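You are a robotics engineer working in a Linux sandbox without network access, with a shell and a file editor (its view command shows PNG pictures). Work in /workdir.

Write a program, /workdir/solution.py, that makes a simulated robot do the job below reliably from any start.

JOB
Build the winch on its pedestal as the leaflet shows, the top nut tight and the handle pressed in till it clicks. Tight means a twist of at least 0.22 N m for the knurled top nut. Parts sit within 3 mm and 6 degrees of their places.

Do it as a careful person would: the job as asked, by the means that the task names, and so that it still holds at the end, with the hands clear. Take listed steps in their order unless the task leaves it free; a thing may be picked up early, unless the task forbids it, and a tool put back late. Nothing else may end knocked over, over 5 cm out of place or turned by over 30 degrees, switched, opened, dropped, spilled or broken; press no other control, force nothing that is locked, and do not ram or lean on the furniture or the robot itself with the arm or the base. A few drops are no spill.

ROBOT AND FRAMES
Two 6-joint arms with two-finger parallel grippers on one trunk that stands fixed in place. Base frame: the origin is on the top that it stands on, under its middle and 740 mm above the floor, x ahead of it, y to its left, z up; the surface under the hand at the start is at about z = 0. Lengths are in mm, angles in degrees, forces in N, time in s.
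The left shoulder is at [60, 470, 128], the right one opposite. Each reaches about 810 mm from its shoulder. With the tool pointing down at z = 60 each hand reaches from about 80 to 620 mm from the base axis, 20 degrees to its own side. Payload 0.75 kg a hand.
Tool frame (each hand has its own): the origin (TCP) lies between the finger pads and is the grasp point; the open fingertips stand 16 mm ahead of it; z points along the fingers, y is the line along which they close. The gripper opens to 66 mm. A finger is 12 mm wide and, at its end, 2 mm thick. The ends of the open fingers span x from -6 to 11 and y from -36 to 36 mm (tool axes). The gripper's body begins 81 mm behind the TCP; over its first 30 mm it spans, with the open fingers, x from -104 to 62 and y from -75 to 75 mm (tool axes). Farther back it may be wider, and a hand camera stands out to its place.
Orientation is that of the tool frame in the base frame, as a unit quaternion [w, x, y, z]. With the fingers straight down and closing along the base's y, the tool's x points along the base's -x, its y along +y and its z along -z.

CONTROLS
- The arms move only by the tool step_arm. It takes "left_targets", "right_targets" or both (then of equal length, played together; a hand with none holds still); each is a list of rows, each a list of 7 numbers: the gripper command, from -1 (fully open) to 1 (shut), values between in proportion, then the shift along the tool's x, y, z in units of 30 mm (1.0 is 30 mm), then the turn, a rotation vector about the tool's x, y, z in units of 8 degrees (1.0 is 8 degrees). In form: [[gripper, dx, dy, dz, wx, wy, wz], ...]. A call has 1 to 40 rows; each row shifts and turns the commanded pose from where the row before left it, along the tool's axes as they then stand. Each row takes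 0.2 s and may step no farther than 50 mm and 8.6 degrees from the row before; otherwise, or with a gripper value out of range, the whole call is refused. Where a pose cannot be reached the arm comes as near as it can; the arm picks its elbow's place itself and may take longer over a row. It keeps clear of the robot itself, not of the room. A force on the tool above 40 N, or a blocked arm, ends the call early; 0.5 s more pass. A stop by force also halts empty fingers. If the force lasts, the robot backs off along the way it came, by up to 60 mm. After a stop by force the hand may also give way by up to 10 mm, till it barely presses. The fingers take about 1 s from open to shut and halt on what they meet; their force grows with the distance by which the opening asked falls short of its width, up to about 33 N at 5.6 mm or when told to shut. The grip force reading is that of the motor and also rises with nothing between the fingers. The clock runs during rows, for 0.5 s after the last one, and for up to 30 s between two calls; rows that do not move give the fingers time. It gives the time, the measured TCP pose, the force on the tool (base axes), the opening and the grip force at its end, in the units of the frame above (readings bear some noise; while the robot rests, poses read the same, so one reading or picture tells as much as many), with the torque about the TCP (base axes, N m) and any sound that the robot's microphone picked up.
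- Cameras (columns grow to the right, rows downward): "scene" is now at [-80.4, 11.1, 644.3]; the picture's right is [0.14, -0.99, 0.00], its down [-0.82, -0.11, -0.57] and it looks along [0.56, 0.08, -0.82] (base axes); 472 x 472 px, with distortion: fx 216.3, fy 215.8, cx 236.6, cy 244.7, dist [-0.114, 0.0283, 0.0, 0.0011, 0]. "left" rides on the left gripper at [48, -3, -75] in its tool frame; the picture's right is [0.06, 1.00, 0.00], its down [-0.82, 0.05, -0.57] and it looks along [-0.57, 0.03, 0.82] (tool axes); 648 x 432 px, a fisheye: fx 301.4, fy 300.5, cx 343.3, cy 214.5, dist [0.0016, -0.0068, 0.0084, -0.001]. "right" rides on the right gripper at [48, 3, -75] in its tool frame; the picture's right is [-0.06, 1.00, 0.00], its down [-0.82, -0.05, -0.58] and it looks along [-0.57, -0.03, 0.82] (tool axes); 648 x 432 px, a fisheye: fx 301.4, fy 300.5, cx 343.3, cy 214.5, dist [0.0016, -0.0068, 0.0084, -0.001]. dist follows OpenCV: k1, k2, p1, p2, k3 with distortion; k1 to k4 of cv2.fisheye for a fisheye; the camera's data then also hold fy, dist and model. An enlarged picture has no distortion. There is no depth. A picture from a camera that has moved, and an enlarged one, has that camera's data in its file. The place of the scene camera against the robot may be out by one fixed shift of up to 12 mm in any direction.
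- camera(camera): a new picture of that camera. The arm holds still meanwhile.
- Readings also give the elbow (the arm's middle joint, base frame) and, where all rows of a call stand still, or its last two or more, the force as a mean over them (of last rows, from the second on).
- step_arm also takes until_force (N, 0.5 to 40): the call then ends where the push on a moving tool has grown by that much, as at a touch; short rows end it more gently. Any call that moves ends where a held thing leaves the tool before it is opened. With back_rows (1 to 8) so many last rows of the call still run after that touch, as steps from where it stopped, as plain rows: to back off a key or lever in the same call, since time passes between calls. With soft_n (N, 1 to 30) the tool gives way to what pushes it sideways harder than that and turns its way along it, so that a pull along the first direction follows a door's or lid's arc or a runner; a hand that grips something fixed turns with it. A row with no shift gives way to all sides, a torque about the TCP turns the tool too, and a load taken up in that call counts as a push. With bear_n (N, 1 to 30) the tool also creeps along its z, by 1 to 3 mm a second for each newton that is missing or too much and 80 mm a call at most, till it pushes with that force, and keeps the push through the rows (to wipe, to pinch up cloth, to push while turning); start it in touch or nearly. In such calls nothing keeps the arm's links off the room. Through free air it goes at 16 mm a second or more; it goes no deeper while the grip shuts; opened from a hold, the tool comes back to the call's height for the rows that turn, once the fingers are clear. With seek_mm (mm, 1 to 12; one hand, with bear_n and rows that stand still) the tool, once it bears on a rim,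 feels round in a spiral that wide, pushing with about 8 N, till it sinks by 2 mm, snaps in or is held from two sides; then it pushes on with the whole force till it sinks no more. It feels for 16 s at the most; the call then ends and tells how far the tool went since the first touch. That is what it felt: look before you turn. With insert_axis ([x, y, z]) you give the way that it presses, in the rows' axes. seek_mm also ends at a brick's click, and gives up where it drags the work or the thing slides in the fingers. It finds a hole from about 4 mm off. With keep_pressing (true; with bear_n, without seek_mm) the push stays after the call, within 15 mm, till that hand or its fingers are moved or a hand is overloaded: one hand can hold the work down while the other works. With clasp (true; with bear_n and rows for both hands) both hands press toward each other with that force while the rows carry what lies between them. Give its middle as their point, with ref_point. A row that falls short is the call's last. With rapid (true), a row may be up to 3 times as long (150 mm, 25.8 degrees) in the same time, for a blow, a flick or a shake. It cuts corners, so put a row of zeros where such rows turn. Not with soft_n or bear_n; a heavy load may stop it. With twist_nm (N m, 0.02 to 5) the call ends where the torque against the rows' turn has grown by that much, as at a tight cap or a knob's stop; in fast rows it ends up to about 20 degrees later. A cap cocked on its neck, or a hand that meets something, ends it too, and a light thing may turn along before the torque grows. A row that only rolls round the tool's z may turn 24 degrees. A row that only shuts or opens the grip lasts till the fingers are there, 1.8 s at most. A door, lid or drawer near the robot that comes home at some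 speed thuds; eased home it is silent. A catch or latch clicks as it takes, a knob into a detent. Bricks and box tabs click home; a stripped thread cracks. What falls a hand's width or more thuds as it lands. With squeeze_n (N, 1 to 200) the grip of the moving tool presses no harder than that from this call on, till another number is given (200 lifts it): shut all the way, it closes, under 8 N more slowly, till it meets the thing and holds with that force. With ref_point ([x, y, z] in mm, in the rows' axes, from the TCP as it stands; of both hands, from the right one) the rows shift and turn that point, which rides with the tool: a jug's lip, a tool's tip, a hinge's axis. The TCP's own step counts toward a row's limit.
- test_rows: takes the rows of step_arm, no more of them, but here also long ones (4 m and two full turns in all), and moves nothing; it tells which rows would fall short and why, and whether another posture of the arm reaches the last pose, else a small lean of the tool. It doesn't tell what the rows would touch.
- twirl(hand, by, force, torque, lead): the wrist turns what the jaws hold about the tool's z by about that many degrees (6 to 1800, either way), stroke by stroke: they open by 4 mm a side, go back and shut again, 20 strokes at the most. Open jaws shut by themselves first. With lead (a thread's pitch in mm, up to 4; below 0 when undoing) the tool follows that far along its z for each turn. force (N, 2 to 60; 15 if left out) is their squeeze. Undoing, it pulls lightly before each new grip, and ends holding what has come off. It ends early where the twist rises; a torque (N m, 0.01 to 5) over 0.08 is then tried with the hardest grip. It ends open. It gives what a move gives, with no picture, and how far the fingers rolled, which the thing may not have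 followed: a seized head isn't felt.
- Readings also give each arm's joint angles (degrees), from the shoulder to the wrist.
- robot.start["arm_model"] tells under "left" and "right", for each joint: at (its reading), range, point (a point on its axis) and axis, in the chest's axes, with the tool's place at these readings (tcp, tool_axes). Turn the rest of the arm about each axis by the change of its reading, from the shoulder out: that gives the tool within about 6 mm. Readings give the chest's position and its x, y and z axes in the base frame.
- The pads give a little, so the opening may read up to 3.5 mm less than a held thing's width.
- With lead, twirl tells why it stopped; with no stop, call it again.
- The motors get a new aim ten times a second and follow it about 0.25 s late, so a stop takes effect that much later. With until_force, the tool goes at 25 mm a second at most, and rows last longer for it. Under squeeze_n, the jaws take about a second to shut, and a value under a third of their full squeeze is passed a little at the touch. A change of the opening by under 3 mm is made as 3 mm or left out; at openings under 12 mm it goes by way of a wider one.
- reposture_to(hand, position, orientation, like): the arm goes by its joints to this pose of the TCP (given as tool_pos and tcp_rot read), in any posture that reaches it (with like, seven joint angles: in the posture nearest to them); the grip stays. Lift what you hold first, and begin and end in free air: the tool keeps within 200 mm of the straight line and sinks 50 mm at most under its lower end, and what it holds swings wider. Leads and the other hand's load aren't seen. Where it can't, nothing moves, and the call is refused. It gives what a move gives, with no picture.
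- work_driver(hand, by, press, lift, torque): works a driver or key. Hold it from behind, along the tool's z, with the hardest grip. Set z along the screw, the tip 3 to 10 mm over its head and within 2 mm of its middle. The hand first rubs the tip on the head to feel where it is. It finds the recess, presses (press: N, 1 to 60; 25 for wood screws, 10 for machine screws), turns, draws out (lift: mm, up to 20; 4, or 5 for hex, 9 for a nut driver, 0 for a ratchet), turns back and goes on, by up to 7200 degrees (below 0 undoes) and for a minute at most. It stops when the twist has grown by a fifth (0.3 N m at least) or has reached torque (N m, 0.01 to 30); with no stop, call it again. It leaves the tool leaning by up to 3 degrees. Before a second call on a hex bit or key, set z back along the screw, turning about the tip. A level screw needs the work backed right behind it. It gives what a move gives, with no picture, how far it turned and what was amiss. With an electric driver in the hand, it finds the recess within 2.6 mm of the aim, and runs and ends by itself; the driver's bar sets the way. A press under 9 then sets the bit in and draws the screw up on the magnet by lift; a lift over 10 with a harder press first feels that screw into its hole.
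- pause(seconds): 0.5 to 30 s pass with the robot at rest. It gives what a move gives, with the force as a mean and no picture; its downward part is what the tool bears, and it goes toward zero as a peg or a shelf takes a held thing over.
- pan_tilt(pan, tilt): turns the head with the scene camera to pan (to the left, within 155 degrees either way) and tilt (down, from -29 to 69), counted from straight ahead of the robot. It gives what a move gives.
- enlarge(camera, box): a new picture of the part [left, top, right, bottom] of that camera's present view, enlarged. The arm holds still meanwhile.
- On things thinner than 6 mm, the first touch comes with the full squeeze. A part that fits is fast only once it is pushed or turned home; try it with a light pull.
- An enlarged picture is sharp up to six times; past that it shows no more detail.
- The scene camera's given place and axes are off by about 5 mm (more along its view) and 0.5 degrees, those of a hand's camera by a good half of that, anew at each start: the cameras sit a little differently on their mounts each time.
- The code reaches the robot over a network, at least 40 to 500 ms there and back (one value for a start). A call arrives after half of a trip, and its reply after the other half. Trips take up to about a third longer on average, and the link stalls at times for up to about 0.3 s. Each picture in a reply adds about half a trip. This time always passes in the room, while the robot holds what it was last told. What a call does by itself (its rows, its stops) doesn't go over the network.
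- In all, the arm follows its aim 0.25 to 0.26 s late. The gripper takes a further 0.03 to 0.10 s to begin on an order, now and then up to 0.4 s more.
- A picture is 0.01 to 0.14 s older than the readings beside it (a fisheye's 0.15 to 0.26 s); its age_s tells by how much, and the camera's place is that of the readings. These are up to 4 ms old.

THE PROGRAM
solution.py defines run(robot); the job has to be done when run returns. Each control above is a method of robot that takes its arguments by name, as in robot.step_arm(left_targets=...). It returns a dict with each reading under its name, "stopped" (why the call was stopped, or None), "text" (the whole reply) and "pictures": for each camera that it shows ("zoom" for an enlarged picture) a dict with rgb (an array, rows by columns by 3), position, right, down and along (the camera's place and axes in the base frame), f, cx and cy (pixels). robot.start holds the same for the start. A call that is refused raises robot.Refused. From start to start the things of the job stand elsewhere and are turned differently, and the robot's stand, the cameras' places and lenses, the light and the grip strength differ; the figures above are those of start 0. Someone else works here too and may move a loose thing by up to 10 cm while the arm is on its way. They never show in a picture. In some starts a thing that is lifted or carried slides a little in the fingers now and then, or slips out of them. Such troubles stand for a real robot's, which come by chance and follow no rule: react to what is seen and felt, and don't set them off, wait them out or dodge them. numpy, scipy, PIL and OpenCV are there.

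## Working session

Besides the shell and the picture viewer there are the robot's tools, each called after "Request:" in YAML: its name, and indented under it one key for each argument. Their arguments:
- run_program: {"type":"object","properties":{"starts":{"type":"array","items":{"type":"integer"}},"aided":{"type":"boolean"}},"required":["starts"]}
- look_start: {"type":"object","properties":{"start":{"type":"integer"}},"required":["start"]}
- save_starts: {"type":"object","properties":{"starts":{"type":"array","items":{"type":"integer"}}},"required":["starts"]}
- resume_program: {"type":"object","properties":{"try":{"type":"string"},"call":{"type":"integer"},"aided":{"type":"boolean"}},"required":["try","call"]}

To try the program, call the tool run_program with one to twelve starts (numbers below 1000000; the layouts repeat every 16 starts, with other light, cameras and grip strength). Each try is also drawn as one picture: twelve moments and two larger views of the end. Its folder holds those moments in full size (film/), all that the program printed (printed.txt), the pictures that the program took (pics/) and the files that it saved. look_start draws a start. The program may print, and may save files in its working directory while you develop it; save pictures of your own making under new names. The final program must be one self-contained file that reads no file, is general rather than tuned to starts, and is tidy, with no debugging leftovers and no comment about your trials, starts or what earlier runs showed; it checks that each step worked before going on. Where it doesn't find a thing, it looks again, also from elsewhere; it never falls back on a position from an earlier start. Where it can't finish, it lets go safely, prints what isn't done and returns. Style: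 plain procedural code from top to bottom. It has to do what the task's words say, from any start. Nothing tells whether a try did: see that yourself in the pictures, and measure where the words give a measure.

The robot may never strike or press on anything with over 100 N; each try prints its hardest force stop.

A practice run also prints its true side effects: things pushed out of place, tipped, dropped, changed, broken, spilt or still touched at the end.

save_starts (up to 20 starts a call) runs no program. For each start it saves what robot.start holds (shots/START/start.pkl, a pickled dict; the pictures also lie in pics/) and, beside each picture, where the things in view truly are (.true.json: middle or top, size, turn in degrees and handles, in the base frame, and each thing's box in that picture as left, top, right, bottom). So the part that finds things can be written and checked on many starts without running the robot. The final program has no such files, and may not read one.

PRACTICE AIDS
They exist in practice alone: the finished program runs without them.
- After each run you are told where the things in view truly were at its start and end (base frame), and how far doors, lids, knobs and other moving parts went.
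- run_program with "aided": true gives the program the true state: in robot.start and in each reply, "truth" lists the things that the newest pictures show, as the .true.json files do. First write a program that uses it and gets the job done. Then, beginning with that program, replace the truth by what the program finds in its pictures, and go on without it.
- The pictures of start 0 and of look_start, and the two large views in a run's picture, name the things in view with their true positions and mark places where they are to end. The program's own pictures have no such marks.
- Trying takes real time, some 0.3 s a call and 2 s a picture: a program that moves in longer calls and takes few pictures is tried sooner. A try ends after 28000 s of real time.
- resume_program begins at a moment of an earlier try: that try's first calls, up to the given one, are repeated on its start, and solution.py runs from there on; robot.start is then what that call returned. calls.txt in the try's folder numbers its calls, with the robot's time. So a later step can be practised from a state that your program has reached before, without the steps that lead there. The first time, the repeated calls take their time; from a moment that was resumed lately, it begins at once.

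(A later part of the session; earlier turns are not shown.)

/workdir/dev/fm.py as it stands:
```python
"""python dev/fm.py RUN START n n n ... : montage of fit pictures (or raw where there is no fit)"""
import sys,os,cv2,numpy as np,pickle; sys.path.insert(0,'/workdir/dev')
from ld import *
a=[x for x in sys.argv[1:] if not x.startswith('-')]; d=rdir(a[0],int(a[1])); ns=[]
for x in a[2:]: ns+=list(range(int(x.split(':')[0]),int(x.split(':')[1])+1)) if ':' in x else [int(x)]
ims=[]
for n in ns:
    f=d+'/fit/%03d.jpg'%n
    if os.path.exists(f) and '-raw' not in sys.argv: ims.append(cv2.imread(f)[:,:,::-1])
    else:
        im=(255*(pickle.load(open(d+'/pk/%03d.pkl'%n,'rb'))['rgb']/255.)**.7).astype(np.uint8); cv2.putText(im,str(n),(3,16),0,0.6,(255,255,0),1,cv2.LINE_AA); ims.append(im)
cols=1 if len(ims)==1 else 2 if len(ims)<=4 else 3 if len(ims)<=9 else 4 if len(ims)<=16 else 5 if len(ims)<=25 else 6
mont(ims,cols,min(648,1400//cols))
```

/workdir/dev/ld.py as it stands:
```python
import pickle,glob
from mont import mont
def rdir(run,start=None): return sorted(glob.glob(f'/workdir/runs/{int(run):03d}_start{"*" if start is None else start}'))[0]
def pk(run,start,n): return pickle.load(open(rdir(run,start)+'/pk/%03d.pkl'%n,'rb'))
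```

Request:
run_program:
  starts: [2]
  aided: true

```text
start 2: the program crashed; ended at 218 s after 118 calls; force stops 0; side effects: st handle is still touched; picture: runs/028_start2/film.png
truly, at the start (base frame, mm): gear pin middle [319.0, -367.0, 15.0], turned 167.0 degrees; gear middle [540.0, -288.0, 6.0], turned -173.0 degrees; gear pin middle [545.0, 47.0, 15.0], turned -89.0 degrees; gear middle [507.0, -121.0, 6.0], turned -17.0 degrees; pawl middle [272.0, -248.0, 7.0], turned 91.0 degrees; pawl middle [344.0, -246.0, 7.0], turned 6.0 degrees; pawl middle [334.0, -152.0, 7.0], turned -161.0 degrees; pawl middle [250.0, -204.0, 7.0], turned -159.0 degrees; drum washer middle [445.0, -354.0, 15.0], turned -90.0 degrees; roller cage middle [441.0, 31.0, 12.0], turned -104.0 degrees; roller cage middle [139.0, -280.0, 12.0], turned -128.0 degrees; spacer middle [267.0, -442.0, 5.0], turned -159.0 degrees; drum middle [299.0, 147.0, 50.0], turned 152.0 degrees; deep jaw middle [610.0, 273.0, 17.0], turned 4.0 degrees; stripper ring middle [88.0, 103.0, 5.0], turned 174.0 degrees; flat jaw middle [146.0, 311.0, 8.0], turned 63.0 degrees
truly, at the end (base frame, mm): gear middle [540.0, -288.0, 6.0], turned -173.0 degrees; gear pin middle [545.0, 47.0, 15.0], turned -89.0 degrees; gear middle [507.0, -121.0, 6.0], turned -17.0 degrees; pawl middle [272.0, -248.0, 7.0], turned 91.0 degrees; pawl middle [250.0, -204.0, 7.0], turned -159.0 degrees; drum washer middle [445.0, -354.0, 15.0], turned -90.0 degrees; roller cage middle [441.0, 31.0, 12.0], turned -104.0 degrees; roller cage middle [139.0, -280.0, 12.0], turned -128.0 degrees; spacer middle [267.0, -442.0, 5.0], turned -159.0 degrees; drum middle [299.0, 147.0, 50.0],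 turned 152.0 degrees; deep jaw middle [610.0, 273.0, 17.0], turned 4.0 degrees; stripper ring middle [88.0, 103.0, 5.0], turned 174.0 degrees; flat jaw middle [146.0, 311.0, 8.0], turned 63.0 degrees; feeder arm middle [134.0, -49.0, 5.0], turned 173.0 degrees; spindle middle [330.0, -50.0, 145.0], turned -158.0 degrees; knurled top nut middle [317.0, 301.0, 6.0], turned -107.0 degrees
Traceback (most recent call last):
  File "solution.py", line 1634, in run
    try: h,thing=fit_part(STEPS[19])
                 ~~~~~~~~^^^^^^^^^^^
  File "solution.py", line 1569, in fit_part
    put_in(plan['hand'], thing, step, plan)
    ~~~~~~^^^^^^^^^^^^^^^^^^^^^^^^^^^^^^^^^
  File "solution.py", line 1531, in put_in
    raise Trouble('no click')
<run_path>.Trouble: no click
```

```bash
cd /workdir; cut -c1-210 runs/028_start2/log.txt
```

```text
[   6    0 p0] PLAN spindle [ 445. -195.    4.] right lean -40 score 33.3 {'seat_spin': 195.0, 'release': 1.0, 'spin': 0.0} 
[  13    2 p1] measure spindle [ 0.12 -0.02 -1.7   0.    0.    0.  ] 0.75 220
[  18    4 p2] measure spindle [-0.41  2.85  1.8   0.   -0.    0.  ] 0.61 213
[  26    6 p2] at grip 2 [ 0.04  0.17  0.4   0.14 -0.11 -0.43]
[  27    6 p2] gripped spindle 24.4 32.9 [ 0.35 -0.11 -0.3  -0.05 -0.14  0.58]
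[  30    7 p2] lifted 24.4
[  35   10 p3] measure spindle [ 0.66  0.14 -0.69 -0.13 -1.18 -0.01] 0.75 190
[  41   13 p4] measure pedestal [ 0.15 -1.75  0.64  0.    0.    0.  ] 0.72 171
[  49   17 p6] measure pedestal [-0.49 -0.09  1.86  0.   -0.    0.  ] 0.71 160
[  49   18 p7] measure spindle [-1.14  0.87 -2.09  0.04  0.67  0.  ] 0.5 386
[  53   19 p7] over 1 [ 0.33 -0.17  0.11 -0.24  0.06  0.08]
[  55   20 p7]   press [ 0.64  0.56  6.51 -0.28  0.05  0.18] [-0.54 -1.18 -3.7 ] [-0.2, -0.3, -2.3]
[  57   21 p7]   press [-0.36  0.4   6.09 -0.21  0.32 -0.14] [-0.53 -2.42 -6.8 ] [0.1, 0.4, -1.3]
[  58   21 p7]   press [ 0.68  0.76  3.19 -0.67  0.22  0.18] [-0.62 -0.46 -0.96] [0.6, 1.0, -1.3]
[  60   22 p7]   press [ 0.54  1.5   2.19 -0.33  0.41 -0.19] [-1.67 -1.6  -2.62] [0.0, 1.4, -1.8]
[  61   22 p7]   press [-0.08 -0.06 -0.65 -0.74  0.5  -0.12] [-1.09 -0.85 -1.35] [0.7, 0.0, -1.2]
[  61   22 p7] in at attempt 0
[  64   23 p7]   slide [ 0.42  0.79  0.52  0.07  0.23 -0.31] [0.1, 2.5, -0.5]
[  66   24 p7]   slide [ 1.96  1.36  3.5   0.73 -0.55  0.15] [2.1, 1.5, -1.7]
[  68   24 p7]   slide [ 3.55  1.53  5.41  0.58 -0.82  0.27] [2.6, 4.4, 2.3]
[  69   25 p7]   press [ 3.07  1.62  5.21  0.71 -0.66  0.19] [-2.74 -2.   -3.11] [4.7, 5.5, -0.1]
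[  71   26 p7]   press [1.82 1.39 5.   0.68 0.07 0.7 ] [-3.33 -2.64 -4.96] [4.0, 4.5, 1.0]
[  73   26 p7]   press [1.78 1.48 4.71 0.76 0.04 0.86] [-2.67 -2.18 -6.87] [3.5, 4.6, 1.8]
[  74   27 p7]   press [1.79 1.51 4.62 0.72 0.03 0.96] [-2.44 -1.87 -5.2 ] [4.0, 4.9, 1.6]
[  74   27 p7] slid 55.99
[  77   28 p7] TRUTH spindle [ -1.   0. 145.] -158.0 0 [84.0, 206.0]
[  77   34 p7] PLAN handle [460. 140.   8.] left lean -4 score 40.9 {'seat_spin': -135.0, 'release': 2.0, 'spin': 0.0} 
[  91   37 p8] measure handle [ 2.22 -0.54 -0.13 -0.43 -0.33  0.15] 0.79 338
[  95   39 p9] measure handle [-0.04  3.16  0.07  0.65  0.09  0.41] 0.81 199
[ 103   40 p9] at grip 3 [ 0.53  0.31 -0.18  0.55 -0.22 -0.23]
[ 105   41 p9] gripped handle 19.6 33.4 [-0.66 -0.46  1.8   0.06  0.71  0.22]
[ 107   41 p9] lifted 19.6
[ 123   47 p10] measure handle [ 0.68 -0.2   0.67  0.31 -0.16  0.13] 0.94 117
[ 130   50 p11] measure spindle [ 0.8   1.13 -0.43 -0.    0.    0.  ] 0.73 171
[ 136   53 p13] measure spindle [-1.84  0.8  -1.13 -0.   -0.    0.  ] 0.69 176
[ 136   54 p14] measure handle [ 0.68 -2.1  -0.6  -0.59  0.68 -0.15] 0.51 990
[ 159   61 p14] over 12 [-0.89  2.09 -5.11  0.36  0.51 -0.02]
[ 161   62 p14]   press [ 0.06 -0.33  1.68 -0.14  0.21  0.  ] [-0.59  0.14 -1.29] [-0.2, 0.7, -3.4]
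[ 162   62 p14]   press [ 0.52 -0.22  1.85 -0.08  0.06  0.1 ] [-2.16  1.11 -5.47] [2.0, -1.6, -1.3]
[ 164   63 p14]   press [-0.08  0.59 -0.27  0.12  0.22  0.09] [-1.06 -0.19 -5.93] [0.7, -1.2, -1.8]
[ 165   63 p14]   press [0.01 0.51 5.8  0.18 0.08 0.08] [-0.45 -0.62 -2.92] [-0.3, 0.1, -2.8]
[ 167   64 p14]   press [-0.52  0.44  4.07  0.37  0.24  0.08] [ 0.32 -0.88 -3.41] [-1.8, 1.8, -4.1]
[ 169   65 p14]   press [-0.72 -0.21  1.45  0.77  0.32  0.08] [ 1.09  0.24 -4.  ] [-2.1, 0.7, 1.0]
[ 170   65 p14]   press [-0.81 -0.13 -0.57  1.17  0.4   0.08] [ 0.53  0.56 -3.56] [-0.8, 0.8, -0.9]
[ 170   65 p14] slid -0.57
[ 172   67 p15] measure spindle [-0.66  0.97 -0.02  0.    0.    0.  ] 0.94 34
[ 178   71 p17] measure spindle [1.33 0.15 1.13 0.   0.   0.  ] 0.96 23
[ 178   72 p18] measure handle [ 3.25  2.42  4.76 -0.57  1.38  0.55] 0.31 891
[ 178   72 p18] HANDLE AT [-0.7  -0.79  3.07  0.98  0.23  0.07]
[ 189   76 p18]   push 3 [ 1.32  2.55 19.09] [1.2 2.6 1.3] [ 0.5 -0.5 -2.3] [-0.83 -0.84  3.44]
[ 190   77 p18]   push 6 [ 1.14  2.71 14.66] [1.8 3.1 2.4] [ 1.  -0.6 -1.7] [-0.83 -0.84  3.44]
[ 191   77 p18]   push 9 [ 1.33  2.75 12.08] [1.  1.8 6. ] [ 0.   1.1 -2.6] [-0.82 -0.41  3.17]
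[ 193   78 p18]   push 12 [ 1.6   3.09 11.59] [1.8 3.3 6.4] [-1.   0.8 -2.7] [-0.81 -0.22  3.17]
[ 194   78 p18]   push 15 [ 1.38  3.43 11.46] [2.2 2.7 8.4] [-0.6  2.3 -2.8] [-0.86 -0.    2.7 ]
[ 195   79 p18]   push 18 [ 1.28  3.54 11.2 ] [1.6 2.8 9.4] [-1.2  2.6 -2.2] [-0.86 -0.11  2.3 ]
[ 196   79 p18]   push 21 [ 1.17  3.67 11.07] [ 1.6  2.2 10.2] [-0.1  3.4 -3.6] [-1.03  0.03  1.93]
[ 197   80 p18]   push 24 [ 1.2   3.45 11.11] [ 1.6  2.7 12.6] [-1.4  2.9 -3.4] [-1.03  0.03  1.93]
[ 199   80 p18]   push 27 [0.38 2.67 2.61] [1.4 1.5 6.2] [-0.3  2.5 -6.2] [-1.33  0.13  1.94]
[ 200   81 p18]   push 30 [0.75 2.81 2.32] [1.5 1.9 9.6] [-1.   2.4 -6.1] [-1.03  0.23  1.93]
[ 201   82 p18]   push 33 [0.91 2.93 2.28] [ 1.1  1.1 12. ] [-1.5  2.9 -7.1] [-0.75  0.41  1.83]
[ 202   82 p18]   push 36 [1.09 2.89 2.21] [ 1.2 -0.3 14.3] [ 0.   4.1 -7.6] [-0.65  0.31  1.63]
[ 204   83 p18]   push 39 [1.38 2.72 2.08] [ 0.2 -0.4 13.7] [-1.   3.  -8.7] [-0.55  0.31  1.53]
[ 205   83 p18]   push 42 [1.57 2.68 2.01] [ 0.1 -0.8 15.4] [-1.1  3.5 -9.2] [-0.43  0.38  1.63]
[ 206   84 p18]   push 45 [1.62 2.85 1.24] [-0.7 -1.3 18.5] [-0.9  3.3 -8.7] [-0.33  0.46  0.84]
[ 207   84 p18]   push 48 [1.75 2.97 0.85] [-1.  -2.1 19.5] [-0.8  2.6 -9.2] [-0.28  0.58  0.17]
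[ 208   85 p18]   push 51 [1.77 2.97 0.8 ] [-1.1 -2.1 20.9] [-1.   3.2 -7.9] [-0.28  0.57 -0.03]
[ 210   85 p18]   push 54 [2.22 3.03 0.84] [-1.9 -3.1 23.8] [-1.1  4.6 -9.2] [-0.38  0.56 -0.33]
[ 211   86 p18]   push 57 [2.29 3.11 0.79] [-2.4 -3.5 25.8] [-1.2  4.  -9.2] [-0.46  0.61 -0.7 ]
[ 212   86 p18]   push 60 [2.34 3.18 0.73] [-2.  -6.6 28.5] [-2.3  3.9 -8.6] [-0.45  0.71 -0.9 ]
[ 213   87 p18]   push 63 [2.41 3.27 0.68] [-3.4 -6.  30.7] [-0.6  4.3 -8.6] [-0.35  0.7  -1.1 ]
[ 214   87 p18] TEXT heard: snap
[ 214   87 p18]   push 66 [ 1.97  3.23 -0.29] [-5.9 -7.4 33.2] [ -2.3   4.  -10.2] [-0.79  0.57 -2.15]
[ 217   90 p18] TRUTH spindle [  0.   0. 145.] -158.0 1 [84.0, 206.0]
```

```bash
cd /workdir; python dev/fm.py 28 2 10:18; grep -n "snap" -r runs/028_start2/calls.txt | head; tail -32 runs/028_start2/calls.txt | head -8 | cut -c1-200
```

```text
87 178.5 s step_arm
88 178.8 s enlarge
89 179.4 s enlarge
90 180.3 s camera
91 185.0 s step_arm
92 186.7 s step_arm
93 188.2 s step_arm
94 189.5 s step_armTraceback (most recent call last):
  File "/workdir/dev/fm.py", line 11, in <module>
    im=(255*(pickle.load(open(d+'/pk/%03d.pkl'%n,'rb'))['rgb']/255.)**.7).astype(np.uint8); cv2.putText(im,str(n),(3,16),0,0.6,(255,255,0),1,cv2.LINE_AA); ims.append(im)
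                         ~~~~^^^^^^^^^^^^^^^^^^^^^^^^^
FileNotFoundError: [Errno 2] No such file or directory: '/workdir/runs/028_start2/pk/018.pkl'
```

View /workdir/v/a.png

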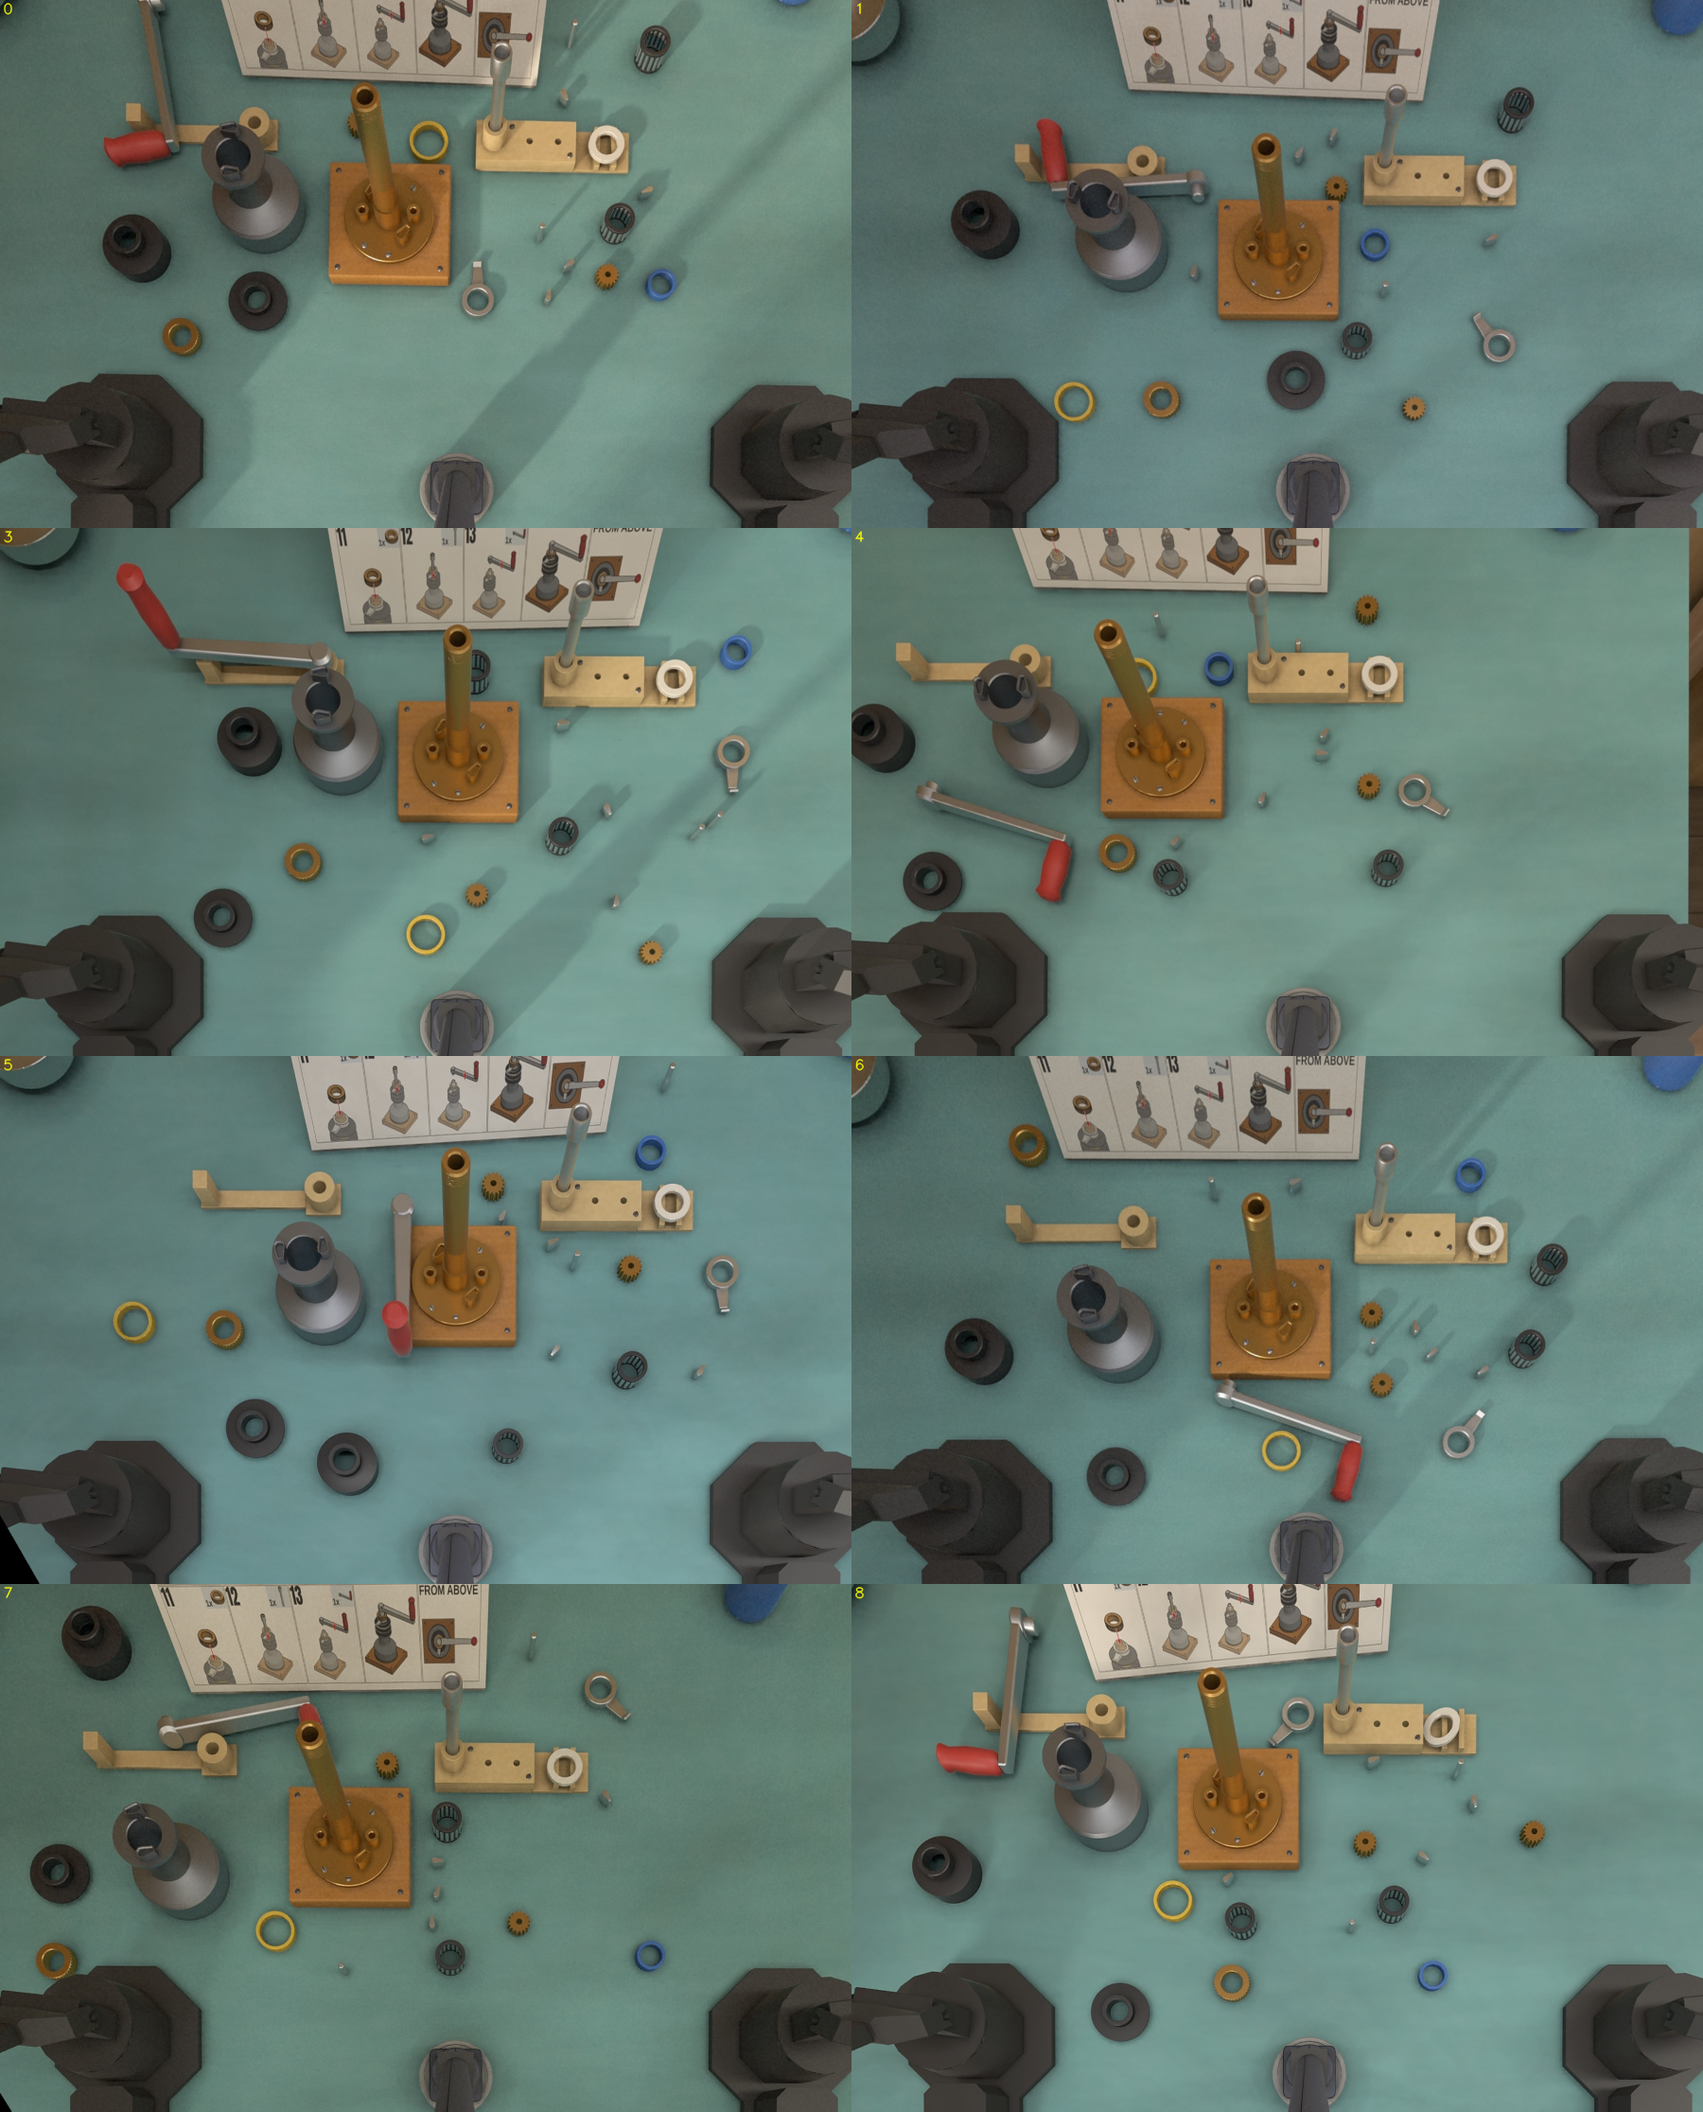

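```bash
cd /workdir; python dev/fm.py 28 2 9:17 && echo ok
```

```text
ok
```

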